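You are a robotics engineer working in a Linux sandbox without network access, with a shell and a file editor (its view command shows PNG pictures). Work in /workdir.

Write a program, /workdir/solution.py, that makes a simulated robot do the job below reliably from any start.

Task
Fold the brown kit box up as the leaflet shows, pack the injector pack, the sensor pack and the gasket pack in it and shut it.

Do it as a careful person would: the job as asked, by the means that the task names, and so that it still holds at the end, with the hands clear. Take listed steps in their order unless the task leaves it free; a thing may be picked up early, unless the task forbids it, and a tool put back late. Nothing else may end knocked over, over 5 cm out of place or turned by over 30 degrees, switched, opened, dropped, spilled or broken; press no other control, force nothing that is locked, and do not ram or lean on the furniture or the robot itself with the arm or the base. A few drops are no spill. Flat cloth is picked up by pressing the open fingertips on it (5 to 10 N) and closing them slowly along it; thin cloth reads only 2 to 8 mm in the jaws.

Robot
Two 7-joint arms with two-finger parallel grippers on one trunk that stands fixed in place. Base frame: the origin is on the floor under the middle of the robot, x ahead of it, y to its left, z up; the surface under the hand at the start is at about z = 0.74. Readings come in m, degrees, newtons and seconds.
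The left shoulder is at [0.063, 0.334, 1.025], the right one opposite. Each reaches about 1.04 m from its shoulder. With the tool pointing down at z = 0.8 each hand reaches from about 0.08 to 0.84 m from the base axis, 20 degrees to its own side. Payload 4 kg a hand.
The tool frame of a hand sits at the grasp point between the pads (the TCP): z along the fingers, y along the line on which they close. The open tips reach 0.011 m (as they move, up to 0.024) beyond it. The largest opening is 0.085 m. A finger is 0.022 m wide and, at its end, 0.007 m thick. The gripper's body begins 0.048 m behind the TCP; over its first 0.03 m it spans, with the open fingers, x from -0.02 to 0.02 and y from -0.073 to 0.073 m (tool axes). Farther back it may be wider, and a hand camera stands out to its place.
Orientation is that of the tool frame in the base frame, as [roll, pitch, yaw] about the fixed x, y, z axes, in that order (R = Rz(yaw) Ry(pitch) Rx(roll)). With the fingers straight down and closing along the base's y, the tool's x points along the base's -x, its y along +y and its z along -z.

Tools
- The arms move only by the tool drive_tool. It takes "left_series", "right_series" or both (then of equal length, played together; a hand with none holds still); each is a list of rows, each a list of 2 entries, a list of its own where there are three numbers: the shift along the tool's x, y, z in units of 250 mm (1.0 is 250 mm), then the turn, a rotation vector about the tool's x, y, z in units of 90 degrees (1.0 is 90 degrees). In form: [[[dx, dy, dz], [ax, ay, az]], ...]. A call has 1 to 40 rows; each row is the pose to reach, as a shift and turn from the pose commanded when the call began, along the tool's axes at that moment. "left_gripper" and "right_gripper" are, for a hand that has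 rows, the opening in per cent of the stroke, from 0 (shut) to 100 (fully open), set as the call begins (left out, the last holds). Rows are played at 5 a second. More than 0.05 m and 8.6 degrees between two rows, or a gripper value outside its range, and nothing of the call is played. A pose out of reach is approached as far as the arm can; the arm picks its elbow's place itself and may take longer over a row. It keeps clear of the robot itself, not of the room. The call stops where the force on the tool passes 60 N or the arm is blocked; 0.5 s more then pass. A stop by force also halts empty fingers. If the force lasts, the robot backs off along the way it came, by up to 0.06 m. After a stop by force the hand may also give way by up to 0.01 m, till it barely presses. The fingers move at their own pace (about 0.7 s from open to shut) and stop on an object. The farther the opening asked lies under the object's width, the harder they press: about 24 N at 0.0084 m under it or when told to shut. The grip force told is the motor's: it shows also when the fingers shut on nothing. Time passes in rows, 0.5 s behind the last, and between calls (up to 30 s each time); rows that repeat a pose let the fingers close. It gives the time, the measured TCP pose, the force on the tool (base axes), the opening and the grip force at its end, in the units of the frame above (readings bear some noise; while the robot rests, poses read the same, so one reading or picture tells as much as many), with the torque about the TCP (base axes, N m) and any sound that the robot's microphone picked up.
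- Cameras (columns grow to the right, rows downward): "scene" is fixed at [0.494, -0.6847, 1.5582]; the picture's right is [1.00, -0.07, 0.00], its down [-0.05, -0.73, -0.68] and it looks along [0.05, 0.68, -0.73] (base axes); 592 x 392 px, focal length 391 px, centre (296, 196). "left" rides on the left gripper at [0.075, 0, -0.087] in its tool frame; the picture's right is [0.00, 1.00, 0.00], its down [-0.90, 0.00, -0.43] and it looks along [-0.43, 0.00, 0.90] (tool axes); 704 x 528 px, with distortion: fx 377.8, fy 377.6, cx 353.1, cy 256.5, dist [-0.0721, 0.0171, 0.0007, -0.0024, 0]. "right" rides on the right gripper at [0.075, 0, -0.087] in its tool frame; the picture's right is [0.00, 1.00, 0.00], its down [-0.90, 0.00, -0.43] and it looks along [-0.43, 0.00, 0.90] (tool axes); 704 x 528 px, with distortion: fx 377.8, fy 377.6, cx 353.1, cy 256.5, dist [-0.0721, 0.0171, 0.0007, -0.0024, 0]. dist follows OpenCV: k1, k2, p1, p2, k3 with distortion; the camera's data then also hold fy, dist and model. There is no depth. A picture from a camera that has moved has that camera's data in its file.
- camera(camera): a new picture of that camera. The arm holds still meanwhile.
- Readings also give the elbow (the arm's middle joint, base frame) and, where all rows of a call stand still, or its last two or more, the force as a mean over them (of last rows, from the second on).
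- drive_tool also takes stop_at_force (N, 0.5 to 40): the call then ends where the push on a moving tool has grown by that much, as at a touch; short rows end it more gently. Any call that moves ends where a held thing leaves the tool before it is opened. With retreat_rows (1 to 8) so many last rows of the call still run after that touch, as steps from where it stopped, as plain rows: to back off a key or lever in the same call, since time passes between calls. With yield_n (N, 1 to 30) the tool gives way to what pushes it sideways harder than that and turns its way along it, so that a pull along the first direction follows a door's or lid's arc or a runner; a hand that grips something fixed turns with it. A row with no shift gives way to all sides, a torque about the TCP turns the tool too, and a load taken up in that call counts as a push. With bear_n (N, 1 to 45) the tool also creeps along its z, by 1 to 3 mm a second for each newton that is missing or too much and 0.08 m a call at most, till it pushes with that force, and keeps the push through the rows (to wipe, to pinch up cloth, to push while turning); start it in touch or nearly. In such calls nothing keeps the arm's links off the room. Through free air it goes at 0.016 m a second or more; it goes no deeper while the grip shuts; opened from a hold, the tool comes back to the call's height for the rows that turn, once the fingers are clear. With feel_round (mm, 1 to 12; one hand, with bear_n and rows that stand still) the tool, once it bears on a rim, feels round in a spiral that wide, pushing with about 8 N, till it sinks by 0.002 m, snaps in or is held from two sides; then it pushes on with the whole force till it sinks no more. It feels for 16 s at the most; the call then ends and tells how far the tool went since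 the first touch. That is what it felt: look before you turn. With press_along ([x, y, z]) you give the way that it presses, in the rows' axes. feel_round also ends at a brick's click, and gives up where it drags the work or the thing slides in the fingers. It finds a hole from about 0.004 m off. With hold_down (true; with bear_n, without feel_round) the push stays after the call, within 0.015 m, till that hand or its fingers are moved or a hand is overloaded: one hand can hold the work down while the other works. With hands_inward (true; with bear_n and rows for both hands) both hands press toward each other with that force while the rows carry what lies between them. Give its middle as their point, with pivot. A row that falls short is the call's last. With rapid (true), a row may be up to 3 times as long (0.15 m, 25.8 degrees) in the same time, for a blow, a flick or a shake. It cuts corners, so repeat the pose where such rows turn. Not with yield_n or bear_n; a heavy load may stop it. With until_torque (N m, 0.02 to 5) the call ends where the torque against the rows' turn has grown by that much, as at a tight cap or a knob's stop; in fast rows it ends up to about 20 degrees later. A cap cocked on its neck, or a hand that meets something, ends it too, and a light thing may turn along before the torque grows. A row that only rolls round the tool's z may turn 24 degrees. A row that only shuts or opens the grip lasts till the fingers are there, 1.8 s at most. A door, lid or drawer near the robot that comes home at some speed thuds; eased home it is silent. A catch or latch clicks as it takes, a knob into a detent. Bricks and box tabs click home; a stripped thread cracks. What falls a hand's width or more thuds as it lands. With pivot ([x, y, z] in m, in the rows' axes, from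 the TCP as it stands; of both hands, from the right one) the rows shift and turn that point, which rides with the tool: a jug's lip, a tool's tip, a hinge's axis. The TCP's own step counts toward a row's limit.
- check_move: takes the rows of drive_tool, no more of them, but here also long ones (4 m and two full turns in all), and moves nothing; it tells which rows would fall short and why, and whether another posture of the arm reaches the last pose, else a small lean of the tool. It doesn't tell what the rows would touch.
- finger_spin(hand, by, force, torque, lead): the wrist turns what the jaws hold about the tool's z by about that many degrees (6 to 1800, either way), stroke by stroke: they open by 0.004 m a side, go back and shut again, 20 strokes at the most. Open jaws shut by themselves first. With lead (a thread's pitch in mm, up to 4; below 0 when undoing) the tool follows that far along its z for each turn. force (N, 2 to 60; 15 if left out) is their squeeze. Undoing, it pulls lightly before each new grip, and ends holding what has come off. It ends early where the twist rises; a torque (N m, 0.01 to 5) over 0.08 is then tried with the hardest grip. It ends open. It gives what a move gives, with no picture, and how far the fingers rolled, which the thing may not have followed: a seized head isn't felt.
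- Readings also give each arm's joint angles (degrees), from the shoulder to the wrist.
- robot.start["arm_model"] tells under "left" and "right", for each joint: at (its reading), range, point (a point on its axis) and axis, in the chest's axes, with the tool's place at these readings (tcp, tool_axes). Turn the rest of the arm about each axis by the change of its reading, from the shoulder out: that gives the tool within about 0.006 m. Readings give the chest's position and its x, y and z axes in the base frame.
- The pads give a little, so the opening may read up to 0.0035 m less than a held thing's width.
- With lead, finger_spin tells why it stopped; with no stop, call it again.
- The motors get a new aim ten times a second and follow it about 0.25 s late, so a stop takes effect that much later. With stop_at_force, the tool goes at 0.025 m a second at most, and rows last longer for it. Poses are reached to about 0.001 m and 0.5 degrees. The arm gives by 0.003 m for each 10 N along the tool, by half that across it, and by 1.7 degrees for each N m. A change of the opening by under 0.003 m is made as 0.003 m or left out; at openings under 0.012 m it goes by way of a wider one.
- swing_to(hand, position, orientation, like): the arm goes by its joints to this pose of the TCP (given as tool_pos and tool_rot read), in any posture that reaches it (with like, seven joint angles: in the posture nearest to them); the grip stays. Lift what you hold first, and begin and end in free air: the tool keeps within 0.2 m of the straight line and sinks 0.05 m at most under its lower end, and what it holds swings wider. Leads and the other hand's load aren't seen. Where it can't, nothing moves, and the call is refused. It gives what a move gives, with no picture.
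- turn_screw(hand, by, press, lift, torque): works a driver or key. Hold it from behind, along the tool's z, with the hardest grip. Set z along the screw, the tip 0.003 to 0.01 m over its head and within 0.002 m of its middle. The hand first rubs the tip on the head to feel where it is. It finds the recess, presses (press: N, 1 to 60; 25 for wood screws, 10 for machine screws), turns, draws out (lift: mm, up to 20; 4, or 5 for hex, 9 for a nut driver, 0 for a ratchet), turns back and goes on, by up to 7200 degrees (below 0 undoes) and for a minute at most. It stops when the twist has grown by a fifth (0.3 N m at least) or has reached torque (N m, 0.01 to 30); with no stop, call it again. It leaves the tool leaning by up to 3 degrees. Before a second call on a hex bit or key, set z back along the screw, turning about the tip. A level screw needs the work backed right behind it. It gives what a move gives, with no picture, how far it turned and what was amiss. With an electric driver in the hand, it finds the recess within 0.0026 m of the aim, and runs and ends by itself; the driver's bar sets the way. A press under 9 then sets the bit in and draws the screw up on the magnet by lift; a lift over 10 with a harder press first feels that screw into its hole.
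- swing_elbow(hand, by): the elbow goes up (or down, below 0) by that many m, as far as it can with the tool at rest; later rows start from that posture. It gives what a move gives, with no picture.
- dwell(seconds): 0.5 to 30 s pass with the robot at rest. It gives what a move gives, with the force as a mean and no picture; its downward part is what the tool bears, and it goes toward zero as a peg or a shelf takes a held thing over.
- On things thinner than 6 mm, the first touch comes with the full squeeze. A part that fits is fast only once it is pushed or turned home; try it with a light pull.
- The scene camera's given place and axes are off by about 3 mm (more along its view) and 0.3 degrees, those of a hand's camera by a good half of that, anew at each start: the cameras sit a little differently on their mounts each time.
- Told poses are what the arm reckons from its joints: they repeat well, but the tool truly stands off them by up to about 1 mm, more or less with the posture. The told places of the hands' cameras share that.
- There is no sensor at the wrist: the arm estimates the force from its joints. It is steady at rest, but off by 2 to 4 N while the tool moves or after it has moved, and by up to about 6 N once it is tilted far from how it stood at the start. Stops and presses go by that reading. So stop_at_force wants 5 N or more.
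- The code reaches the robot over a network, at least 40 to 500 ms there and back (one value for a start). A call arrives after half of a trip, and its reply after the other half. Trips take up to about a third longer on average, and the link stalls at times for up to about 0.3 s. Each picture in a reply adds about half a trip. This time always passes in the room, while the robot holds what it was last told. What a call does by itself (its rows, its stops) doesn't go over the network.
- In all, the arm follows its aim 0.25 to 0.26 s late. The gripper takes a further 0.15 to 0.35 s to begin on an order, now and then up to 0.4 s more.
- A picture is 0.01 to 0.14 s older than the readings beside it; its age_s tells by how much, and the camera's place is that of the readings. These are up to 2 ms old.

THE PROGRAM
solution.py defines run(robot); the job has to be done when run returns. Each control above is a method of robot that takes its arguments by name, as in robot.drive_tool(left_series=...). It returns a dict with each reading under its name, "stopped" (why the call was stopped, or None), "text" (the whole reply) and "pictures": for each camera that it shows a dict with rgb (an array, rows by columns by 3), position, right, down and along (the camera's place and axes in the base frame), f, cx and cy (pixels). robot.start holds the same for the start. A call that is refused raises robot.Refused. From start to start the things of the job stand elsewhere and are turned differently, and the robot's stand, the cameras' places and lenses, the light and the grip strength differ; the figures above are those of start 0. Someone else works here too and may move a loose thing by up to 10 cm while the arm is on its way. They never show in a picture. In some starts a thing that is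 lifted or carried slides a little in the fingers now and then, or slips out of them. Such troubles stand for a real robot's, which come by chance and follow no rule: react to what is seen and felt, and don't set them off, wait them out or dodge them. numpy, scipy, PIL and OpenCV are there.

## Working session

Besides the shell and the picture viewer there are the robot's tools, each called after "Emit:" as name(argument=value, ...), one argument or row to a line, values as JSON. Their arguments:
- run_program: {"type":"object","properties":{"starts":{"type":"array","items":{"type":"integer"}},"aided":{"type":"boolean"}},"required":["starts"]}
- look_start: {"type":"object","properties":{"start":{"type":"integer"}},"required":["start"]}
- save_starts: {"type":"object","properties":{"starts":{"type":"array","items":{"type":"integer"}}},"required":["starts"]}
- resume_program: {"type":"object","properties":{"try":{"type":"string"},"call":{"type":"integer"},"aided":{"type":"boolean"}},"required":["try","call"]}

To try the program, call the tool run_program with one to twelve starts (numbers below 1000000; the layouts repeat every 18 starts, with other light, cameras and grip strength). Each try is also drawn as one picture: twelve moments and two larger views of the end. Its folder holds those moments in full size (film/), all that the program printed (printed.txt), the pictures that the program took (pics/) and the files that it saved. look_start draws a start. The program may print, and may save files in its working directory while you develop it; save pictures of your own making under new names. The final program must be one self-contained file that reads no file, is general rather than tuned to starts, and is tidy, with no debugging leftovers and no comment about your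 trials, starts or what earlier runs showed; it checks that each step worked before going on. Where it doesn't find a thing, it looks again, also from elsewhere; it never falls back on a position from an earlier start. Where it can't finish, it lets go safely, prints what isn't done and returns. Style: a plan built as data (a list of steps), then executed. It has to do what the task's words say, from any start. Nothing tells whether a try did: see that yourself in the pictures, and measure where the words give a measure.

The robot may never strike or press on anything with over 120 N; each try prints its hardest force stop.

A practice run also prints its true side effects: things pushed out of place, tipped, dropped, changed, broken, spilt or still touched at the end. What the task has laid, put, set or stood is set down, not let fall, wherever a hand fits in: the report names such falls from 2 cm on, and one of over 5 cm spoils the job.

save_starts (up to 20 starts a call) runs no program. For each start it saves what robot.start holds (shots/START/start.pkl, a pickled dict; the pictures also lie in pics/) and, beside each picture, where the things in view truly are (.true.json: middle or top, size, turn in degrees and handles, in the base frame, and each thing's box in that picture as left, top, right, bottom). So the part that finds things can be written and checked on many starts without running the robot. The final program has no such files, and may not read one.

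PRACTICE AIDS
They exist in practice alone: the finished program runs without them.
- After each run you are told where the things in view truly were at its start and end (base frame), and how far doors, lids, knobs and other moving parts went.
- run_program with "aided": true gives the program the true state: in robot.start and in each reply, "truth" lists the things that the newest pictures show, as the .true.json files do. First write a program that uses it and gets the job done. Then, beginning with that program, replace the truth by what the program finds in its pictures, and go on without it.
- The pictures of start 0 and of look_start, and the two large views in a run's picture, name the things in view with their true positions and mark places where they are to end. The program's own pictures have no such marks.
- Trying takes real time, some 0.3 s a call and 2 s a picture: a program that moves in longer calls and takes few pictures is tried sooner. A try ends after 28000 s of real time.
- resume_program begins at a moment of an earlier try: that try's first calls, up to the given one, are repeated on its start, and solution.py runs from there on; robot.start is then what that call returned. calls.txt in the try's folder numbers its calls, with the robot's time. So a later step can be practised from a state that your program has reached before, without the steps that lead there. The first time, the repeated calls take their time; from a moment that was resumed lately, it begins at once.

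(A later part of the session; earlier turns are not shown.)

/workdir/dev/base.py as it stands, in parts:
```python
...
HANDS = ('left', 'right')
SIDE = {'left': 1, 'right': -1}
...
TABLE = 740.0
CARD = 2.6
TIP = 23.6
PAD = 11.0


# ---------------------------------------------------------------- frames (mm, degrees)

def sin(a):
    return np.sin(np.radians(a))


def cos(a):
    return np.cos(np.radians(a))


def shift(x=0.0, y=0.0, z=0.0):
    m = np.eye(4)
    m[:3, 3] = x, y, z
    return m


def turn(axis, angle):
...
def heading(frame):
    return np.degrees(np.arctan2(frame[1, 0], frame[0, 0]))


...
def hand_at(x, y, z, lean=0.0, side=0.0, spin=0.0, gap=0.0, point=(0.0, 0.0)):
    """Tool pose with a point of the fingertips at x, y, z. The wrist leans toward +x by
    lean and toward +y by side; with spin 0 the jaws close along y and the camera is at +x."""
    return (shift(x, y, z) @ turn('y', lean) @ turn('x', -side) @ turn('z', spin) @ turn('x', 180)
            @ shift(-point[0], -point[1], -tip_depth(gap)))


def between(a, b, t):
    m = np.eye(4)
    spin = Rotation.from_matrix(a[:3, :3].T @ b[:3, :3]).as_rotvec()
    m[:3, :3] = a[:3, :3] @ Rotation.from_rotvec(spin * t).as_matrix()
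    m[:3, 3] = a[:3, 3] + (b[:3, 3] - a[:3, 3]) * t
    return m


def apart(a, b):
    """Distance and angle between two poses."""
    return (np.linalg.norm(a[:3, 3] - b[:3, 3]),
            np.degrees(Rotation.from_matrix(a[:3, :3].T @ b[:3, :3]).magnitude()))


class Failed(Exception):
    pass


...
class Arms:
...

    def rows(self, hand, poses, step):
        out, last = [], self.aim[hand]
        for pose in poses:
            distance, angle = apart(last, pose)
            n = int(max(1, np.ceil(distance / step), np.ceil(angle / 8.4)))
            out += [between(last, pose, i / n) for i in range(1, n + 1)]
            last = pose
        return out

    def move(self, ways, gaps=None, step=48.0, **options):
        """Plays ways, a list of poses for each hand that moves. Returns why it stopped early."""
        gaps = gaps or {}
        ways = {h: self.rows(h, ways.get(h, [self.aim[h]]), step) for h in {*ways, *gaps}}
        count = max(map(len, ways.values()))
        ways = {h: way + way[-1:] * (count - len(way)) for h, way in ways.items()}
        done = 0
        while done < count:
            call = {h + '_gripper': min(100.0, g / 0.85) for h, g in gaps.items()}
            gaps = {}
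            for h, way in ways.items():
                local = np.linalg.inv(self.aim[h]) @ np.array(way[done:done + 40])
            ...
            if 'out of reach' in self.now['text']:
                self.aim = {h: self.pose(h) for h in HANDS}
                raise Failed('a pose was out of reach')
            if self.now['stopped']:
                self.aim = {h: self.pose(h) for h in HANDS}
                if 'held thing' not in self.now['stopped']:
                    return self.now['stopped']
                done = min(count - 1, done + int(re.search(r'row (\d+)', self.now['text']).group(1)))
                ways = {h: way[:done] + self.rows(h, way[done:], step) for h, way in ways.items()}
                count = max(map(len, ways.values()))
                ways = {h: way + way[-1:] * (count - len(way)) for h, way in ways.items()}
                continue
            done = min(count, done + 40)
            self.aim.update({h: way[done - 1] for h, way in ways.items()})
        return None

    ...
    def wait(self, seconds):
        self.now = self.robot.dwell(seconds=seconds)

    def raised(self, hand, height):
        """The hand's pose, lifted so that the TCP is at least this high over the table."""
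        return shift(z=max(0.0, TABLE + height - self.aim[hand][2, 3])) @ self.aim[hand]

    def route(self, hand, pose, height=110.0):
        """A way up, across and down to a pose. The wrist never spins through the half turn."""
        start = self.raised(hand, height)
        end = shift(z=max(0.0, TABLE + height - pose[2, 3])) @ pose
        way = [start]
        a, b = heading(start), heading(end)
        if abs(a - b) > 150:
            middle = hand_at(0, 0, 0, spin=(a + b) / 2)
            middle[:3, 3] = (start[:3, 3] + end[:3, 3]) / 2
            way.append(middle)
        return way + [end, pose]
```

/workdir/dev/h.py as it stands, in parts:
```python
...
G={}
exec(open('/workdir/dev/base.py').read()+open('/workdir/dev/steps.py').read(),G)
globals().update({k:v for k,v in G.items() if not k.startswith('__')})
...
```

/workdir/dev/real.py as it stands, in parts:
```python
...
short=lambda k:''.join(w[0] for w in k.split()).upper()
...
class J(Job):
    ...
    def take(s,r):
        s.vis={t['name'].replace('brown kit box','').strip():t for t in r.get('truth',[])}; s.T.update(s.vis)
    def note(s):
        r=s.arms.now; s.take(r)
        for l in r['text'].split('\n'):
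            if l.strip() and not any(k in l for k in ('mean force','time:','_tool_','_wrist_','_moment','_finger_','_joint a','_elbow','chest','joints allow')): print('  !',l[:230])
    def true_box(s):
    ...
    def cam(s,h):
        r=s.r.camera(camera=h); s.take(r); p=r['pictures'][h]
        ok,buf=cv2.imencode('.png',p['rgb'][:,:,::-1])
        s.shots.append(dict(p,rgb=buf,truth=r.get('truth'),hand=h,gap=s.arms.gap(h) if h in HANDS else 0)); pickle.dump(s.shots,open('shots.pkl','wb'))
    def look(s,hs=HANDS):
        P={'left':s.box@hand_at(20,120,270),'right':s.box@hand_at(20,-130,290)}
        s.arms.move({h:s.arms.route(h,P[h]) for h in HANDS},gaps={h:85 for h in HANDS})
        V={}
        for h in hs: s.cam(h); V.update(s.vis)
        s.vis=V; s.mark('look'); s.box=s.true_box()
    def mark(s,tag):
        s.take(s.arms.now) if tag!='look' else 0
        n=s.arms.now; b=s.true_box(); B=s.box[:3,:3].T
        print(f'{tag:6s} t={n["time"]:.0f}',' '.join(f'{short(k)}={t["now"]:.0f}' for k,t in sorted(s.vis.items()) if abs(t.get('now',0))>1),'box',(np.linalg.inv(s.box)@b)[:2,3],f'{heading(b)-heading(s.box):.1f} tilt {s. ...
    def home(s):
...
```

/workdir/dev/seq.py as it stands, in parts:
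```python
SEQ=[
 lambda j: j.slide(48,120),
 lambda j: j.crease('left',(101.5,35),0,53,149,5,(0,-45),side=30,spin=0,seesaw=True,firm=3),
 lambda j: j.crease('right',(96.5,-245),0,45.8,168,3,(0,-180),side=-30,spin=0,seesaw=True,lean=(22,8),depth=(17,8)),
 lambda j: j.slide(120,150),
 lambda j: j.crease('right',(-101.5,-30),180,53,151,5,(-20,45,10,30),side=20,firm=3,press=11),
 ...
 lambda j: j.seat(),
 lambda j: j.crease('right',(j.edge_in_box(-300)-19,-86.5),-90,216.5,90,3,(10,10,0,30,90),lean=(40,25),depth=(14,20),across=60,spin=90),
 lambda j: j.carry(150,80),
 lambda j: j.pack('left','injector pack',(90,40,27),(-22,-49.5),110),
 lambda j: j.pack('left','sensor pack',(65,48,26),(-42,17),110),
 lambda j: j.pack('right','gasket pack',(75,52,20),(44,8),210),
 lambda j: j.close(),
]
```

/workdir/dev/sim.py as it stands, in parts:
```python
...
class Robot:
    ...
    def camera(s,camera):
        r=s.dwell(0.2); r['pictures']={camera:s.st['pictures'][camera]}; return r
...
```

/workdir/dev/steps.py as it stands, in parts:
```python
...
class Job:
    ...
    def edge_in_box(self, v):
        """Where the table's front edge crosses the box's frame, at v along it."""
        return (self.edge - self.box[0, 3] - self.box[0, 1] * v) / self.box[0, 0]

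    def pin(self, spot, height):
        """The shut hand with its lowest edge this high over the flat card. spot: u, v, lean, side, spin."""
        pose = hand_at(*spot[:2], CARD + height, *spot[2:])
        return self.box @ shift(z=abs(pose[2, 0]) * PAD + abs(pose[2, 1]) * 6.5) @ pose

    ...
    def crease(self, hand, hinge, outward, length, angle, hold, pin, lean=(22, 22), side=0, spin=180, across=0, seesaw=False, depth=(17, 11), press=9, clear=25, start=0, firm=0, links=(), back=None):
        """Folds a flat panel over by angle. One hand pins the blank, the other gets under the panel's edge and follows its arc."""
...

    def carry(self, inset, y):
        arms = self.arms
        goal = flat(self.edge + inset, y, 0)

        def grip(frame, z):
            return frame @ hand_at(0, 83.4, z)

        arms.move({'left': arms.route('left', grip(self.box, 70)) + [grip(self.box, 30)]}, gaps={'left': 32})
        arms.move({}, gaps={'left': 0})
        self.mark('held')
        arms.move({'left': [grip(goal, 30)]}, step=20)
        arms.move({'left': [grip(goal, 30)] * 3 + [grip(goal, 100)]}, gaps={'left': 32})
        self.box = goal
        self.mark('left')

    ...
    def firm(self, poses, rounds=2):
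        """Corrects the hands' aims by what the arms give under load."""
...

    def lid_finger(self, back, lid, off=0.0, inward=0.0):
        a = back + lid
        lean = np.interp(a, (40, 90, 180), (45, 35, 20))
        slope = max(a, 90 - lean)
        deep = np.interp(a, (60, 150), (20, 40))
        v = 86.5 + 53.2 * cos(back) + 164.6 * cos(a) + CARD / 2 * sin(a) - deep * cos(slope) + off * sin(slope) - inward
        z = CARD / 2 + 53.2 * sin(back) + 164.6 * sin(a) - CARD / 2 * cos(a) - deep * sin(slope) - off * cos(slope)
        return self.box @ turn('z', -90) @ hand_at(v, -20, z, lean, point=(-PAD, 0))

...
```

View /workdir/runs/030_start10/film.png

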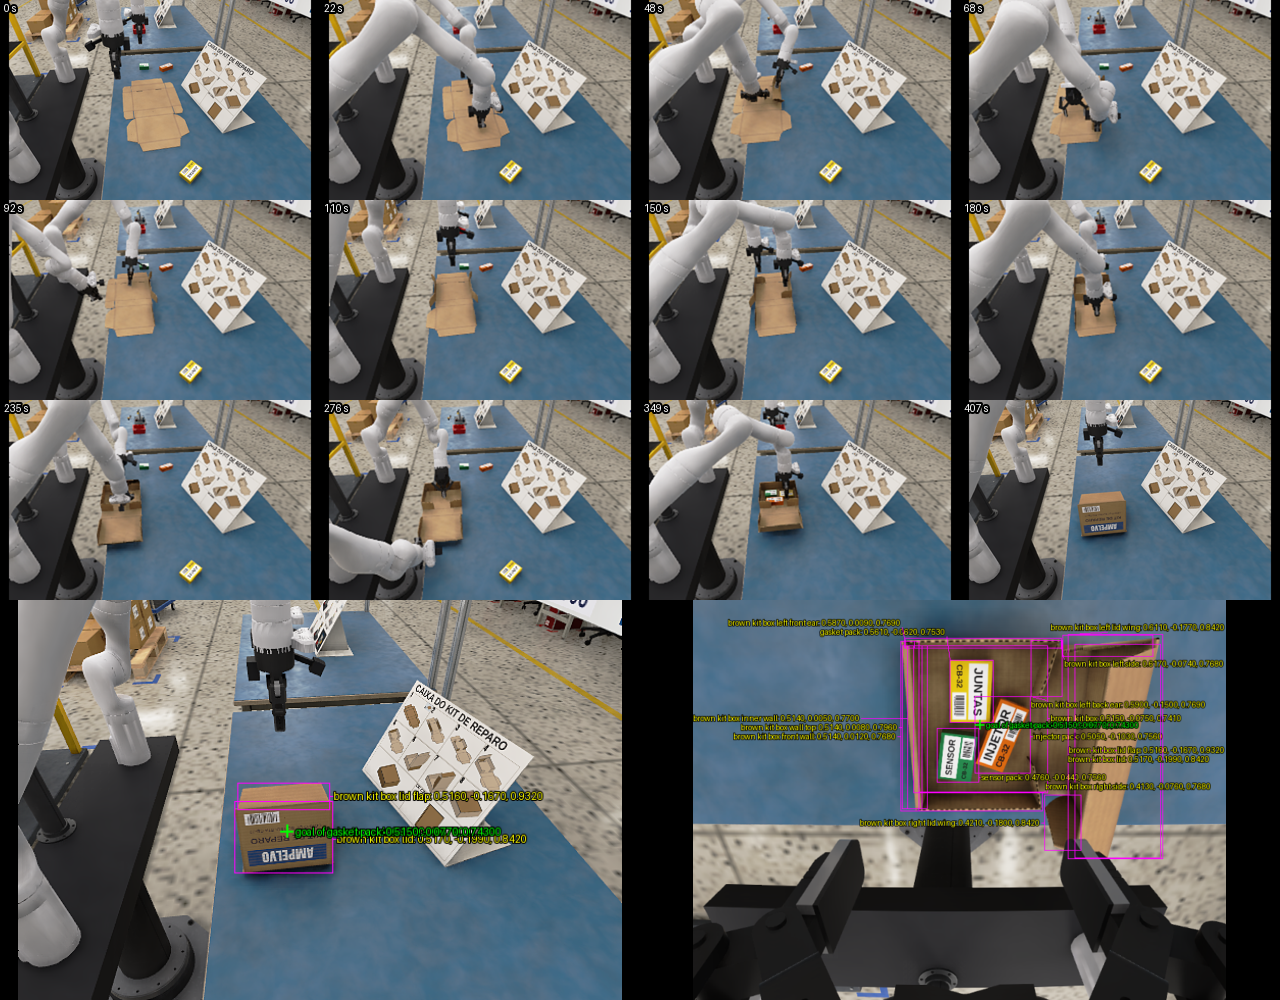

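```bash
cd /workdir; cat runs/029_start10/printed.txt | cut -c1-220; ls runs/029_start10 runs/030_start10 runs/030_start10/film; cat runs/030_start10/calls.txt | tail -40 | cut -c1-160
```

```text
set    t=317 FW=90 IW=89 LFE=90 LLW=96 LS=90 L=-1 LF=102 RFE=90 RLW=93 RS=90 WT=90 box [0. 0.] -0.3 tilt 0 l[0 2 0] r[ 0  1 -1]
back   t=320 FW=90 IW=89 LFE=90 LLW=96 LS=90 L=7 LF=102 RFE=90 RLW=93 RS=90 WT=90 box [0. 0.] -0.3 tilt 1 l[0 3 0] r[-1 -1 -2]
lid    t=323 FW=90 IW=89 LFE=90 LLW=96 LS=90 L=49 LF=102 RFE=90 RLW=93 RS=90 WT=90 box [0. 0.] -0.3 tilt 0 l[0 3 0] r[0 0 1]
lid    t=324 FW=90 IW=89 LFE=90 LLW=96 LS=90 L=65 LF=102 RFE=90 RLW=93 RS=90 WT=90 box [0. 0.] -0.3 tilt 0 l[0 3 0] r[2 0 2]
lid    t=325 FW=90 IW=89 LFE=90 LLW=96 LS=90 L=76 LF=102 RFE=90 RLW=93 RS=90 WT=90 box [0. 0.] -0.3 tilt 0 l[0 3 0] r[1 0 0]
lid    t=326 FW=90 IW=89 LFE=90 LLW=96 LS=90 L=86 LF=102 RFE=90 RLW=93 RS=90 WT=90 box [0. 0.] -0.3 tilt 0 l[0 2 0] r[0 0 2]
lid    t=327 FW=90 IW=89 LFE=90 LLW=96 LS=90 L=92 LF=102 RFE=90 RLW=93 RS=90 WT=90 box [0. 0.] -0.3 tilt 0 l[0 2 0] r[0 0 4]
lid    t=328 FW=90 IW=89 LFE=90 LLW=96 LS=90 L=92 LF=102 RFE=90 RLW=93 RS=90 WT=90 box [0. 0.] -0.3 tilt 0 l[0 2 0] r[-1 -3 12]
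lid    t=329 FW=90 IW=89 LFE=90 LLW=96 LS=90 L=92 LF=102 RFE=90 RLW=93 RS=90 WT=90 box [0. 0.] -0.3 tilt 0 l[0 3 0] r[-4 -4 19]
left   t=335 FW=90 IW=89 LFE=90 LLW=96 LS=90 L=67 LF=102 RFE=90 RLW=93 RS=90 WT=90 box [ 0. -1.] -0.3 tilt 0
wait   t=341 FW=90 IW=89 LFE=90 LLW=96 LS=90 L=67 LF=102 RFE=90 RLW=93 RS=90 WT=90 box [ 0. -1.] -0.3 tilt 0 l[-1  2 -1] r[-1  1  0]
look   t=345 BW=52 FW=90 IW=89 LBE=87 LFE=90 LLW=96 L=56 LF=102 RFE=90 RLW=93 WT=90 box [ 0. -1.] 0.0 tilt 0
runs/029_start10:
calls.txt
film
film.png
pics
printed.txt
shots.pkl
solution.py

runs/030_start10:
calls.txt
film
film.png
pics
printed.txt
shots.pkl
solution.py

runs/030_start10/film:
00_0s.png
01_22s.png
02_48s.png
03_68s.png
04_92s.png
05_110s.png
06_150s.png
07_180s.png
08_235s.png
09_276s.png
10_349s.png
11_407s.png
137 322.0 s drive_tool
138 322.1 s camera
139 324.2 s drive_tool
140 326.5 s drive_tool
141 327.2 s drive_tool
142 328.8 s dwell
143 328.9 s camera
144 332.2 s drive_tool
145 334.4 s drive_tool
146 334.4 s camera
147 337.9 s drive_tool
148 337.9 s camera
149 340.0 s drive_tool
150 341.9 s drive_tool
151 342.8 s drive_tool
152 344.4 s dwell
153 344.4 s camera
154 349.3 s drive_tool
155 351.5 s drive_tool
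156 351.6 s camera
157 355.2 s drive_tool
158 355.3 s camera
159 355.4 s camera
160 360.4 s drive_tool
161 366.4 s drive_tool
162 368.4 s drive_tool
163 370.4 s drive_tool
164 371.4 s drive_tool
165 372.4 s drive_tool
166 373.4 s drive_tool
167 375.2 s drive_tool
168 376.2 s drive_tool
169 379.6 s drive_tool
170 380.4 s drive_tool
171 384.0 s dwell
172 385.9 s drive_tool
173 401.5 s dwell
174 406.3 s drive_tool
175 406.4 s camera
176 406.5 s camera
```

```bash
cd /workdir; python3 - <<'E'
s=open('dev/steps.py').read()
i=s.index('    def lid_finger(')
s=s[:i]+'''    def lid_finger(self, back, lid, lever, off=0.0, lean=35):
        """The right fingertips on the outside of the lid, this far from the lid's own crease."""
        a = back + lid
        v = 86.5 + 53.2 * cos(back) + lever * cos(a) + (CARD / 2 + off) * sin(a)
        z = CARD / 2 + 53.2 * sin(back) + lever * sin(a) - (CARD / 2 + off) * cos(a)
        return self.box @ turn('z', -90) @ hand_at(v, 0, z, lean, point=(-PAD, 0))

    def flap_finger(self, rise, flap, off=0.0, lever=27):
        """The left fingertips on the tuck flap, with the lid this many degrees above level."""
        slope = rise - flap
        v = -86.5 + 163.3 * cos(rise) + lever * cos(slope) - (CARD / 2 + off) * sin(slope)
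        z = 54.5 + 163.3 * sin(rise) + lever * sin(slope) + (CARD / 2 + off) * cos(slope)
        return self.box @ turn('z', 90) @ hand_at(v, 0, z, 25, point=(-PAD, 0))

    def wall_finger(self, sign, off, z, gap=0):
        """Fingertips against the outside of the front (1) or back (-1) wall."""
        return self.box @ turn('z', 90 * sign) @ hand_at(87.8 + off, 0, z, 30, gap=gap, point=(-PAD, 0))

    def close(self, rise=27, rest=58, tuck=106):
        arms = self.arms
        lid, flap, wall = self.lid_finger, self.flap_finger, self.wall_finger
        arms.move({'left': arms.route('left', wall(1, 10, 36, 60)) + [wall(1, 0.5, 36, 60)],
                   'right': arms.route('right', lid(12, 0, 215, lean=45), 200)}, gaps={'left': 60, 'right': 0})
        self.mark('set')
        arms.move({'right': [lid(a, 0, 150, lean=45) for a in np.linspace(12, 70, 9)] + [lid(70, 0, x, lean=45) for x in (110, 70, 35)]})
        self.mark('70')
        arms.move({'right': [lid(a, 0, 35, lean=l) for a, l in zip(np.linspace(70, 90, 4), np.linspace(45, 35, 4))]})
        self.mark('90')
        for a in (20, 40, 63):
            arms.move({'right': [lid(90, b, 35) for b in np.linspace(a - 20, a, 4)]})
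            self.mark('lid')
        self.firm({'right': lid(90, 63, 35)})
        self.mark('lid')

    def close2(self, rise=27, rest=58, tuck=106):
        arms = self.arms
        lid, flap, wall = self.lid_finger, self.flap_finger, self.wall_finger
        arms.move({'left': [wall(1, 45, 36), shift(z=90) @ wall(1, 45, 36), flap(rise, rest, 40), flap(rise, rest, 8), flap(rise, rest, -4)]}, gaps={'left': 0})
        self.mark('flap')
        arms.move({'right': [lid(90, 90 - rise, 35, 12), wall(-1, 30, 80), wall(-1, 30, 42), wall(-1, 2, 42)]})
        self.mark('back')
        steps = np.linspace(0, 1, 7)
        arms.move({'left': [flap(rise - 2, rest + t * (tuck - rest), -4) for t in steps], 'right': [wall(-1, 2 - 6 * t, 42) for t in steps]})
        self.mark('push')
        self.firm({'left': flap(rise - 2, tuck), 'right': wall(-1, 0, 42)})
        self.mark('firm')
        lag = arms.aim['left'] @ np.linalg.inv(flap(rise - 2, tuck))
        arms.move({'left': [lag @ flap(a, tuck) for a in np.linspace(rise - 2, 13.5, 6)]})
        self.mark('in')
        arms.move({'left': [flap(13.5, tuck, 5), flap(13.5, tuck, 25)], 'right': [wall(-1, 0, 42)]})
        self.mark('off')

        def press(a, off=0.0):
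            return self.box @ shift(0, -86.5, 54.5) @ turn('x', a) @ hand_at(0, 145, CARD / 2 + off, spin=90)

        arms.move({'left': [shift(z=60) @ arms.aim['left'], press(15, 25)] + [press(a) for a in np.linspace(15, -2, 7)]})
        self.mark('shut')
        arms.move({'left': [press(-2, -5)]})
        self.mark('shut')
        arms.wait(3)
        arms.move({'left': [press(0, 3), press(0, 80)], 'right': [wall(-1, 10, 42), wall(-1, 20, 130)]})
        self.mark('left')
        arms.wait(15)
        self.mark('wait')
'''
open('dev/steps.py','w').write(s)
s=open('dev/real.py').read()
s=s.replace("""        s.take(s.arms.now) if tag!='look' else 0
""","""        s.take(s.arms.now) if tag!='look' else 0
        if getattr(s,'watch',0) and tag!='look': s.cam('scene')
""").replace("for k,t in sorted(s.vis.items()) if abs(t.get('now',0))>1)","for k,t in sorted(s.vis.items()) if abs(t.get('now',0))>1 and short(k) not in getattr(s,'hide',()))").replace("'_elbow','chest',","'_elbow','chest','stops so far',")
s=s.replace("            if l.strip() and","            if 'passed its limit' in l: print(l); raise Failed('force')\n            if l.strip() and")
open('dev/real.py','w').write(s)
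E
cat > /tmp/run.py <<'E'
def run(robot):
    robot.start['truth']=robot.camera(camera='right')['truth']
    j=J(robot,352); j.watch=1
    try:
        j.close(); j.close2()
    except Failed as e: print(e); j.mark('fail'); return
    j.look()
E
cat dev/base.py dev/steps.py dev/real.py dev/seq.py /tmp/run.py > solution.py
```

```text
(no output)
```

Emit:
resume_program(
  try="030_start10",
  call=157,
  aided=true,
)

```text
start 10: the program ran to its end; ended at 412 s after 40 calls; force stops 0; side effects: none; picture: runs/031_start10/film.png
truly, at the start (base frame, m): brown kit box middle [0.569, 0.06, 0.741], turned -177.0 degrees; injector pack middle [0.703, 0.377, 0.753], turned 29.0 degrees; brown kit box inside top [0.569, 0.058, 0.743], turned -177.0 degrees; sensor pack middle [0.554, 0.41, 0.753], turned -2.0 degrees; gasket pack middle [0.678, -0.412, 0.75], turned -141.0 degrees; brown kit box inner wall middle [0.56, 0.232, 0.741], turned to -0.0 degrees (shut 90.0, open 0.0); brown kit box wall top middle [0.562, 0.203, 0.741], turned to -0.0 degrees (shut 90.0, open 0.0); brown kit box front wall middle [0.563, 0.173, 0.741], turned to -0.0 degrees (shut 90.0, open 0.0); brown kit box right front ear middle [0.435, 0.166, 0.741], turned to -0.0 degrees (shut 90.0, open 0.0); brown kit box right lid wing middle [0.462, -0.17, 0.741], turned to 0.0 degrees (shut 90.0, open 0.0); brown kit box right back ear middle [0.446, -0.059, 0.741], turned to 0.0 degrees (shut 90.0, open 0.0); brown kit box left front ear middle [0.691, 0.179, 0.741], turned to -0.0 degrees (shut 90.0, open 0.0); brown kit box lid middle [0.58, -0.161, 0.741], turned to 0.0 degrees (shut 90.0, open 0.0); brown kit box back wall middle [0.574, -0.053, 0.741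], turned to -0.0 degrees (shut 90.0, open 0.0); brown kit box lid flap middle [0.585, -0.264, 0.741], turned to 0.0 degrees (shut 90.0, open 0.0); brown kit box right side middle [0.441, 0.054, 0.741], turned to 0.0 degrees (shut 90.0, open 0.0)
truly, at the end (base frame, m): brown kit box middle [0.501, 0.136, 0.741], turned -180.0 degrees; injector pack middle [0.497, 0.098, 0.756], turned -13.0 degrees; brown kit box inside top [0.501, 0.134, 0.743], turned -180.0 degrees; sensor pack middle [0.464, 0.159, 0.756], turned -10.0 degrees; gasket pack middle [0.546, 0.141, 0.753], turned 179.0 degrees; brown kit box lid flap middle [0.501, -0.016, 0.927], turned to 56.1 degrees (shut 90.0, open 0.0); brown kit box lid middle [0.501, -0.017, 0.832], turned to 69.0 degrees (shut 90.0, open 0.0); brown kit box left lid wing middle [0.596, 0.002, 0.839], turned to 96.2 degrees (shut 90.0, open 0.0); brown kit box wall top middle [0.501, 0.219, 0.795], turned to 90.1 degrees (shut 90.0, open 0.0); brown kit box right lid wing middle [0.406, 0.002, 0.839], turned to 93.5 degrees (shut 90.0, open 0.0); brown kit box inner wall middle [0.501, 0.215, 0.768], turned to 89.2 degrees (shut 90.0, open 0.0); brown kit box front wall middle [0.501, 0.222, 0.768], turned to 89.5 degrees (shut 90.0, open 0.0); brown kit box left front ear middle [0.573, 0.219, 0.768], turned to 89.6 degrees (shut 90.0, open 0.0); brown kit box left side middle [0.603, 0.136, 0.768], turned to 89.8 degrees (shut 90.0, open 0.0); brown kit box right side middle [0.4, 0.135, 0.768], turned to 89.8 degrees (shut 90.0, open 0.0); brown kit box left back ear middle [0.574, 0.057, 0.768], turned to 98.0 degrees (shut 90.0, open 0.0)
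truly, parts that move: brown kit box inner wall turns from 90 (shut) to 0 (open) degrees: -0 at the start, -0 to 106.9 on the way, 89.2 at the end; brown kit box wall top turns from 90 (shut) to 0 (open) degrees: -0 at the start, -0 to 98.5 on the way, 90.1 at the end; brown kit box front wall turns from 90 (shut) to 0 (open) degrees: -0 at the start, -0 to 90.6 on the way, 89.5 at the end; brown kit box right front ear turns from 90 (shut) to 0 (open) degrees: -0 at the start, -0 to 92.2 on the way, 89.6 at the end; brown kit box right lid wing turns from 90 (shut) to 0 (open) degrees: 0 at the start, 0 to 113.8 on the way, 93.5 at the end; brown kit box right back ear turns from 90 (shut) to 0 (open) degrees: 0 at the start, 0 to 168.6 on the way, 98.2 at the end; brown kit box left front ear turns from 90 (shut) to 0 (open) degrees: -0 at the start, -0 to 92.2 on the way, 89.6 at the end; brown kit box lid turns from 90 (shut) to 0 (open) degrees: 0 at the start, 0 to 125.5 on the way, 69 at the end
18 LF=57 RFE=90 RLW=93 RS=90 WT=90 box [0. 0.] 0.3 tilt 0 l[1 3 0] r[ 1 -2  1]
70     t=364 BW=8 FW=90 IW=89 LFE=90 LLW=96 L=94 LF=56 RBE=91 RFE=90 RLW=93 WT=90 box [1. 3.] 0.0 tilt 0 l[0 6 0] r[ 0 -5  3]
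90     t=365 BW=23 FW=90 IW=89 LFE=90 LLW=107 L=100 LF=56 RBE=135 RFE=90 RLW=112 WT=90 box [0. 3.] 0.0 tilt 0 l[ 0  6 -3] r[-1 -4 -1]
lid    t=367 BW=29 FW=90 IW=89 LFE=90 LLW=108 L=103 LF=56 RBE=146 RFE=90 RLW=114 WT=90 box [0. 3.] 0.0 tilt 0 l[ 1  6 -3] r[ 1 -3  0]
lid    t=368 BW=29 FW=90 IW=89 LFE=90 LLW=108 L=111 LF=56 RBE=155 RFE=90 RLW=114 WT=90 box [0. 2.] 0.0 tilt 0 l[ 1  5 -3] r[-1 -2  1]
lid    t=370 BW=28 FW=90 IW=89 LFE=90 LLW=108 L=122 LF=56 RBE=168 RFE=90 RLW=107 WT=90 box [0. 2.] 0.0 tilt 0 l[ 1  5 -2] r[-1 -5  3]
lags {'right': array([ 0.1,  0.9, -1.3])}
lags {'right': array([ 0. ,  0.8, -0.4])}
lid    t=371 BW=27 FW=90 IW=89 LBE=169 LFE=90 LLW=108 L=124 LF=56 RFE=90 RLW=105 WT=90 box [0. 2.] 0.0 tilt 0 l[ 1  5 -2] r[-1 -4  3]
flap   t=373 BW=19 FW=90 IW=89 LBE=167 LFE=90 LLW=106 L=126 LF=56 RBE=169 RLW=103 WT=90 box [ 0. 10.] 0.0 tilt 0 l[0 3 0] r[ 0 -1  0]
back   t=374 BW=12 FW=90 IW=89 LBE=98 LFE=90 LLW=96 L=83 RBE=101 RFE=90 RLW=94 WT=90 box [-1. 47.] 0.0 tilt 0 l[0 2 0] r[1 0 0]
push   t=376 BW=12 FW=90 IW=89 LBE=98 LFE=90 LLW=96 L=81 RBE=98 RFE=90 RLW=94 WT=90 box [-1. 54.] 0.0 tilt 0 l[-1  2  0] r[ 1 -1 -1]
lags {'left': array([-1. ,  3.7,  1. ]), 'right': array([ 0.4, -3.5, -0.8])}
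lags {'left': array([ 0.2, -0.6, -0.2]), 'right': array([-0.1,  1.1,  0.7])}
firm   t=378 BW=12 FW=90 IW=89 LBE=98 LFE=90 LLW=96 L=74 RBE=98 RFE=90 RLW=94 WT=90 box [-1. 55.] 0.0 tilt 0 l[0 1 0] r[-1 -1 -1]
in     t=380 BW=12 FW=90 IW=89 LBE=98 LFE=90 LLW=96 L=74 RBE=98 RFE=90 RLW=94 WT=90 box [-1. 55.] 0.0 tilt 0 l[0 1 0] r[ 0 -1  0]
off    t=382 BW=12 FW=90 IW=89 LBE=98 LFE=90 LLW=96 L=72 RBE=98 RFE=90 RLW=94 WT=90 box [-1. 55.] 0.0 tilt 0 l[ 0  1 -2] r[ 1 -2 -1]
shut   t=385 BW=12 FW=90 IW=89 LBE=98 LFE=90 LLW=96 LS=90 L=71 RLW=94 RS=90 WT=90 box [-1. 56.] 0.3 tilt 0 l[-2  1  1] r[ 0 -1 -1]
shut   t=386 BW=12 FW=90 IW=89 LBE=98 LFE=90 LLW=96 LS=90 L=71 RLW=94 RS=90 WT=90 box [-1. 56.] 0.3 tilt 0 l[-2  0  2] r[ 0 -1 -1]
left   t=392 BW=11 FW=90 IW=89 LFE=90 LLW=96 LS=90 L=69 LF=56 RLW=94 RS=90 WT=90 box [-1. 56.] 0.3 tilt 0
wait   t=407 BW=11 FW=90 IW=89 LFE=90 LLW=96 LS=90 L=69 LF=56 RLW=94 RS=90 WT=90 box [-1. 56.] 0.3 tilt 0 l[2 1 0] r[0 0 0]
look   t=412 FW=90 IW=89 LBE=98 LFE=90 LLW=96 LS=90 L=69 LF=56 RLW=94 RS=90 WT=90 box [-1. 56.] 0.3 tilt 0
```

```bash
cd /workdir; grep -n " 27[0-9]\.\| 26[5-9]\." runs/030_start10/calls.txt; python3 - <<'E'
s=open('dev/steps.py').read()
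s=s.replace("    def carry(self,",'''    def crack(self, lever=93, angle=40):
        """Breaks the back wall's crease from the side, close to it, so that the lid's crease stays stiff."""
        arms = self.arms
        spot = (0, -35, 0, 30, 90)

        def finger(a, inward):
            return self.box @ hand_at(-96.5 + 17 * sin(25) + inward, -86.5 - lever * cos(a), lever * sin(a) - 17 * cos(25), -25, point=(PAD, 0))

        arms.move({'left': arms.route('left', self.pin(spot, 12), 130) + [self.pin(spot, z) for z in (2, -5, -10)],
                   'right': arms.route('right', finger(0, -25), 130)}, gaps={h: 0 for h in HANDS})
        self.mark('set')
        arms.move({'right': [finger(0, -8), finger(0, 0)] + [finger(a, 2.5) for a in np.linspace(0, angle, 8)]})
        self.mark('folded')
        arms.move({'right': [finger(a, 0) for a in np.linspace(angle, 5, 4)] + [finger(5, -25), shift(z=100) @ finger(5, -25)],
                   'left': [arms.aim['left']] * 5 + [shift(z=20) @ arms.aim['left'], arms.raised('left', 130)]})
        self.mark('left')

    def carry(self,''')
open('dev/steps.py','w').write(s)
s=open('dev/seq.py').read()
s=s.replace(" lambda j: j.crease('right',(j.edge_in_box(-300)-19,-86.5),-90,216.5,90,3,(10,10,0,30,90),lean=(40,25),depth=(14,20),across=60,spin=90),",
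" lambda j: j.crack(),\n lambda j: j.crease('right',(j.edge_in_box(-300)-19,-86.5),-90,216.5,90,3,(10,10,0,30,90),lean=(35,25),depth=(14,20),across=60,spin=90,clear=48),")
s=s.replace(" lambda j: j.close(),"," lambda j: j.close(),\n lambda j: j.close2(),")
open('dev/seq.py','w').write(s)
E
cat > /tmp/run.py <<'E'
def run(robot):
    robot.start['truth']=robot.camera(camera='right')['truth']
    j=J(robot,352); j.hide=('FW','IW','LFE','RFE','WT','LS','RS')
    j.look()
    try:
        for i in range(13,len(SEQ)):
            print('STEP',i); j.watch=i in (13,14,19,20)
            SEQ[i](j)
            if i in (14,15,18,20): j.look()
    except Failed as e: print(e); j.mark('fail'); return
E
cat dev/base.py dev/steps.py dev/real.py dev/seq.py /tmp/run.py > solution.py
```

```text
110:110 265.2 s drive_tool
111:111 266.1 s drive_tool
112:112 270.6 s drive_tool
113:113 270.6 s camera
114:114 276.4 s drive_tool
```

Emit:
resume_program(
  try="030_start10",
  call=113,
  aided=true,
)

```text
start 10: the program ran to its end; ended at 286 s after 12 calls; force stops 0; side effects: none; picture: runs/032_start10/film.png
truly, at the start (base frame, m): brown kit box middle [0.569, 0.06, 0.741], turned -177.0 degrees; injector pack middle [0.703, 0.377, 0.753], turned 29.0 degrees; brown kit box inside top [0.569, 0.058, 0.743], turned -177.0 degrees; sensor pack middle [0.554, 0.41, 0.753], turned -2.0 degrees; gasket pack middle [0.678, -0.412, 0.75], turned -141.0 degrees; brown kit box inner wall middle [0.56, 0.232, 0.741], turned to -0.0 degrees (shut 90.0, open 0.0); brown kit box wall top middle [0.562, 0.203, 0.741], turned to -0.0 degrees (shut 90.0, open 0.0); brown kit box front wall middle [0.563, 0.173, 0.741], turned to -0.0 degrees (shut 90.0,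 open 0.0); brown kit box right front ear middle [0.435, 0.166, 0.741], turned to -0.0 degrees (shut 90.0, open 0.0); brown kit box right lid wing middle [0.462, -0.17, 0.741], turned to 0.0 degrees (shut 90.0, open 0.0); brown kit box right back ear middle [0.446, -0.059, 0.741], turned to 0.0 degrees (shut 90.0, open 0.0); brown kit box left front ear middle [0.691, 0.179, 0.741], turned to -0.0 degrees (shut 90.0, open 0.0); brown kit box lid middle [0.58, -0.161, 0.741], turned to 0.0 degrees (shut 90.0, open 0.0); brown kit box back wall middle [0.574, -0.053, 0.741], turned to -0.0 degrees (shut 90.0, open 0.0); brown kit box lid flap middle [0.585, -0.264, 0.741], turned to 0.0 degrees (shut 90.0, open 0.0); brown kit box right side middle [0.441, 0.054, 0.741], turned to 0.0 degrees (shut 90.0, open 0.0)
truly, at the end (base frame, m): brown kit box middle [0.412, 0.067, 0.741], turned -179.0 degrees; injector pack middle [0.703, 0.377, 0.753], turned 29.0 degrees; brown kit box inside top [0.412, 0.066, 0.743], turned -179.0 degrees; sensor pack middle [0.554, 0.41, 0.753], turned -2.0 degrees; gasket pack middle [0.678, -0.412, 0.75], turned -141.0 degrees; brown kit box right lid wing middle [0.32, -0.154, 0.783], turned to 93.4 degrees (shut 90.0, open 0.0); brown kit box wall top middle [0.411, 0.151, 0.794], turned to 91.1 degrees (shut 90.0, open 0.0); brown kit box inner wall middle [0.411, 0.147, 0.768], turned to 88.1 degrees (shut 90.0, open 0.0); brown kit box front wall middle [0.411, 0.154, 0.768], turned to 89.5 degrees (shut 90.0, open 0.0); brown kit box left side middle [0.514, 0.069, 0.768], turned to 89.8 degrees (shut 90.0, open 0.0); brown kit box right side middle [0.31, 0.066, 0.768], turned to 89.9 degrees (shut 90.0, open 0.0); brown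 kit box left back ear middle [0.486, -0.016, 0.768], turned to 87.1 degrees (shut 90.0, open 0.0); brown kit box right back ear middle [0.341, -0.018, 0.768], turned to 86.9 degrees (shut 90.0, open 0.0); brown kit box lid middle [0.415, -0.152, 0.762], turned to -1.0 degrees (shut 90.0, open 0.0); brown kit box back wall middle [0.414, -0.045, 0.746], turned to 9.5 degrees (shut 90.0, open 0.0); brown kit box lid flap middle [0.417, -0.242, 0.795], turned to 56.5 degrees (shut 90.0, open 0.0)
truly, parts that move: brown kit box inner wall turns from 90 (shut) to 0 (open) degrees: -0 at the start, -0 to 106.9 on the way, 88.1 at the end; brown kit box wall top turns from 90 (shut) to 0 (open) degrees: -0 at the start, -0 to 98.5 on the way, 91.1 at the end; brown kit box front wall turns from 90 (shut) to 0 (open) degrees: -0 at the start, -0 to 90.6 on the way, 89.5 at the end; brown kit box right front ear turns from 90 (shut) to 0 (open) degrees: -0 at the start, -0 to 92.2 on the way, 89.6 at the end; brown kit box right lid wing turns from 90 (shut) to 0 (open) degrees: 0 at the start, 0 to 93.4 on the way, 93.4 at the end; brown kit box right back ear turns from 90 (shut) to 0 (open) degrees: 0 at the start, 0 to 86.9 on the way, 86.9 at the end; brown kit box left front ear turns from 90 (shut) to 0 (open) degrees: -0 at the start, -0 to 92.2 on the way, 89.6 at the end; brown kit box lid turns from 90 (shut) to 0 (open) degrees: 0 at the start, -1 to 4.6 on the way, -1 at the end
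look   t=272 LBE=87 LLW=96 RBE=87 box [0. 0.] 0.0 tilt 0
STEP 13
set    t=280 LBE=87 RBE=87 RLW=93 box [0. 0.] 0.0 tilt 0 l[-5  6 24] r[3 0 1]
folded t=283 BW=38 LBE=87 L=5 RBE=87 RLW=93 box [ 2. -1.] 0.8 tilt 0 l[-3  4 21] r[ 0 -2 -2]
left   t=285 BW=10 LBE=87 RBE=87 RLW=93 box [ 1. -1.] 0.8 tilt 0
STEP 14
  ! right hand out of reach, approached as far as the arm can: row 2 (row 2: joint 4 at its end (1 is at the shoulder); short by 0.01 m and 2.0 degrees)
a pose was out of reach
fail   t=286 BW=10 LBE=87 RBE=87 RLW=93 box [ 1. -1.] 0.8 tilt 0 l[ 1  1 -1] r[2 1 1]
```

```bash
cd /workdir; cat runs/032_start10/printed.txt | cut -c1-200
```

```text
look   t=272 LBE=87 LLW=96 RBE=87 box [0. 0.] 0.0 tilt 0
STEP 13
set    t=280 LBE=87 RBE=87 RLW=93 box [0. 0.] 0.0 tilt 0 l[-5  6 24] r[3 0 1]
folded t=283 BW=38 LBE=87 L=5 RBE=87 RLW=93 box [ 2. -1.] 0.8 tilt 0 l[-3  4 21] r[ 0 -2 -2]
left   t=285 BW=10 LBE=87 RBE=87 RLW=93 box [ 1. -1.] 0.8 tilt 0
STEP 14
  ! right hand out of reach, approached as far as the arm can: row 2 (row 2: joint 4 at its end (1 is at the shoulder); short by 0.01 m and 2.0 degrees)
a pose was out of reach
fail   t=286 BW=10 LBE=87 RBE=87 RLW=93 box [ 1. -1.] 0.8 tilt 0 l[ 1  1 -1] r[2 1 1]
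```

```bash
cd /workdir; python3 - <<'E'
s=open('dev/base.py').read()
i=s.index('    def route(')
s=s[:i]+'''    def within_reach(self, hand, pose):
        """The pose, shifted ahead or back as far as needed for the wrist to keep its distance from the shoulder."""
        arm = (pose @ [0, 0, -WRIST, 1])[:3] - SHOULDER * [1, SIDE[hand], 1]
        ahead = np.sqrt(np.maximum(np.square(REACH) - arm[1] ** 2 - arm[2] ** 2, 0))
        return shift(np.clip(arm[0], *ahead) - arm[0]) @ pose

    def route(self, hand, pose, height=110.0):
        """A way up, across and down to a pose. The wrist never spins through the half turn."""
        start = self.raised(hand, height)
        end = shift(z=max(0.0, TABLE + height - pose[2, 3])) @ pose
        way = [end]
        a, b = heading(start), heading(end)
        if abs(a - b) > 150:
            middle = hand_at(0, 0, 0, spin=(a + b) / 2)
            middle[:3, 3] = (start[:3, 3] + end[:3, 3]) / 2
            way.insert(0, middle)
        return [self.within_reach(hand, p) for p in [start] + fill(start, way, 46)] + [pose]
'''
s=s.replace('''    def rows(self, hand, poses, step):
        out, last = [], self.aim[hand]
        for pose in poses:
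            distance, angle = apart(last, pose)
            n = int(max(1, np.ceil(distance / step), np.ceil(angle / 8.4)))
            out += [between(last, pose, i / n) for i in range(1, n + 1)]
            last = pose
        return out

''','')
s=s.replace('''class Failed(''','''def fill(last, poses, step):
    """The poses with enough others between them for the rows of a move."""
    out = []
    for pose in poses:
        distance, angle = apart(last, pose)
        n = int(max(1, np.ceil(distance / step), np.ceil(angle / 8.4)))
        out += [between(last, pose, i / n) for i in range(1, n + 1)]
        last = pose
    return out


class Failed(''')
s=s.replace("self.rows(h, ways.get","fill(self.aim[h], ways.get").replace("self.rows(h, way[done:], step)","fill(self.aim[h], way[done:], step)")
s=s.replace("PAD = 11.0\n","PAD = 11.0\nSHOULDER = np.array([63.0, 334.0, 1025.0])\nWRIST = 306.0\nREACH = (262.0, 722.0)\n")
open('dev/base.py','w').write(s)

s=open('dev/steps.py').read()
a=s.index("    def close(self"); b=s.index("    def close2(")
s=s[:a]+'''    def raise_back(self):
        arms, lid, wall = self.arms, self.lid_finger, self.wall_finger
        arms.move({'left': arms.route('left', wall(1, 10, 36, 60)) + [wall(1, 0.5, 36, 60)],
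                   'right': arms.route('right', lid(5.5, 0, 225, lean=45), 200)}, gaps={'left': 60, 'right': 0})
        self.mark('set')
        arms.move({'right': [lid(a, 0, x, lean=45) for a, x in ((5.5, 170), (9, 167), (12, 160))]
                            + [lid(a, 0, 148, lean=45) for a in np.linspace(16, 70, 8)] + [lid(70, 0, x, lean=45) for x in (110, 70, 35)]})
        self.mark('70')
        arms.move({'right': [lid(a, 0, 35, lean=l) for a, l in zip(np.linspace(70, 90, 4), np.linspace(45, 35, 4))]})
        self.mark('90')

    def stand_back(self):
        arms, lid, wall = self.arms, self.lid_finger, self.wall_finger
        self.raise_back()
        self.firm({'right': lid(90, 0, 35)})
        self.mark('firm')
        arms.wait(2)
        arms.move({'right': [lid(75, 0, 35, lean=45), lid(60, 0, 70, lean=45), lid(50, 0, 140, lean=45), lid(20, 0, 150, lean=45), lid(15, 0, 235, lean=45)]})
        arms.move({'right': [arms.raised('right', 200)], 'left': [wall(1, 10, 36, 60), wall(1, 20, 130, 60)]})
        self.mark('left')

    def close(self, rise=27, rest=58, tuck=106):
        arms = self.arms
        lid, flap, wall = self.lid_finger, self.flap_finger, self.wall_finger
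        self.raise_back()
        for a in (20, 40, 63):
            arms.move({'right': [lid(90, b, 35) for b in np.linspace(a - 20, a, 4)]})
            self.mark('lid')
        self.firm({'right': lid(90, 63, 35)})
        self.mark('lid')

'''+s[b:]
s=s.replace("def crack(self, lever=93, angle=40)","def crack(self, lever=93, angle=50)")
open('dev/steps.py','w').write(s)
s=open('dev/seq.py').read()
L=[l for l in s.split('\n') if '216.5' not in l]
s='\n'.join(L).replace(" lambda j: j.carry(150,80),"," lambda j: j.carry(150,80),\n lambda j: j.stand_back(),")
open('dev/seq.py','w').write(s)
E
sed -i 's/j.watch=i in (13,14,19,20)/j.watch=i in (13,15,19,20)/; s/if i in (14,15,18,20)/if i in (13,15,18,20)/' /tmp/run.py
cat dev/base.py dev/steps.py dev/real.py dev/seq.py /tmp/run.py > solution.py; tail -12 dev/seq.py
```

```text
 lambda j: j.crease('left',(j.edge_in_box(200)-22,86.5),90,51.7,225,3,(10,-20,0,-30,-90),lean=(40,0),depth=(14,14),across=-50,spin=-90,links=((53.1,90),(6.2,97)),back=150),
 lambda j: j.roll(),
 lambda j: j.seat(),
 lambda j: j.crack(),
 lambda j: j.carry(150,80),
 lambda j: j.stand_back(),
 lambda j: j.pack('left','injector pack',(90,40,27),(-22,-49.5),110),
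 lambda j: j.pack('left','sensor pack',(65,48,26),(-42,17),110),
 lambda j: j.pack('right','gasket pack',(75,52,20),(44,8),210),
 lambda j: j.close(),
 lambda j: j.close2(),
]
```

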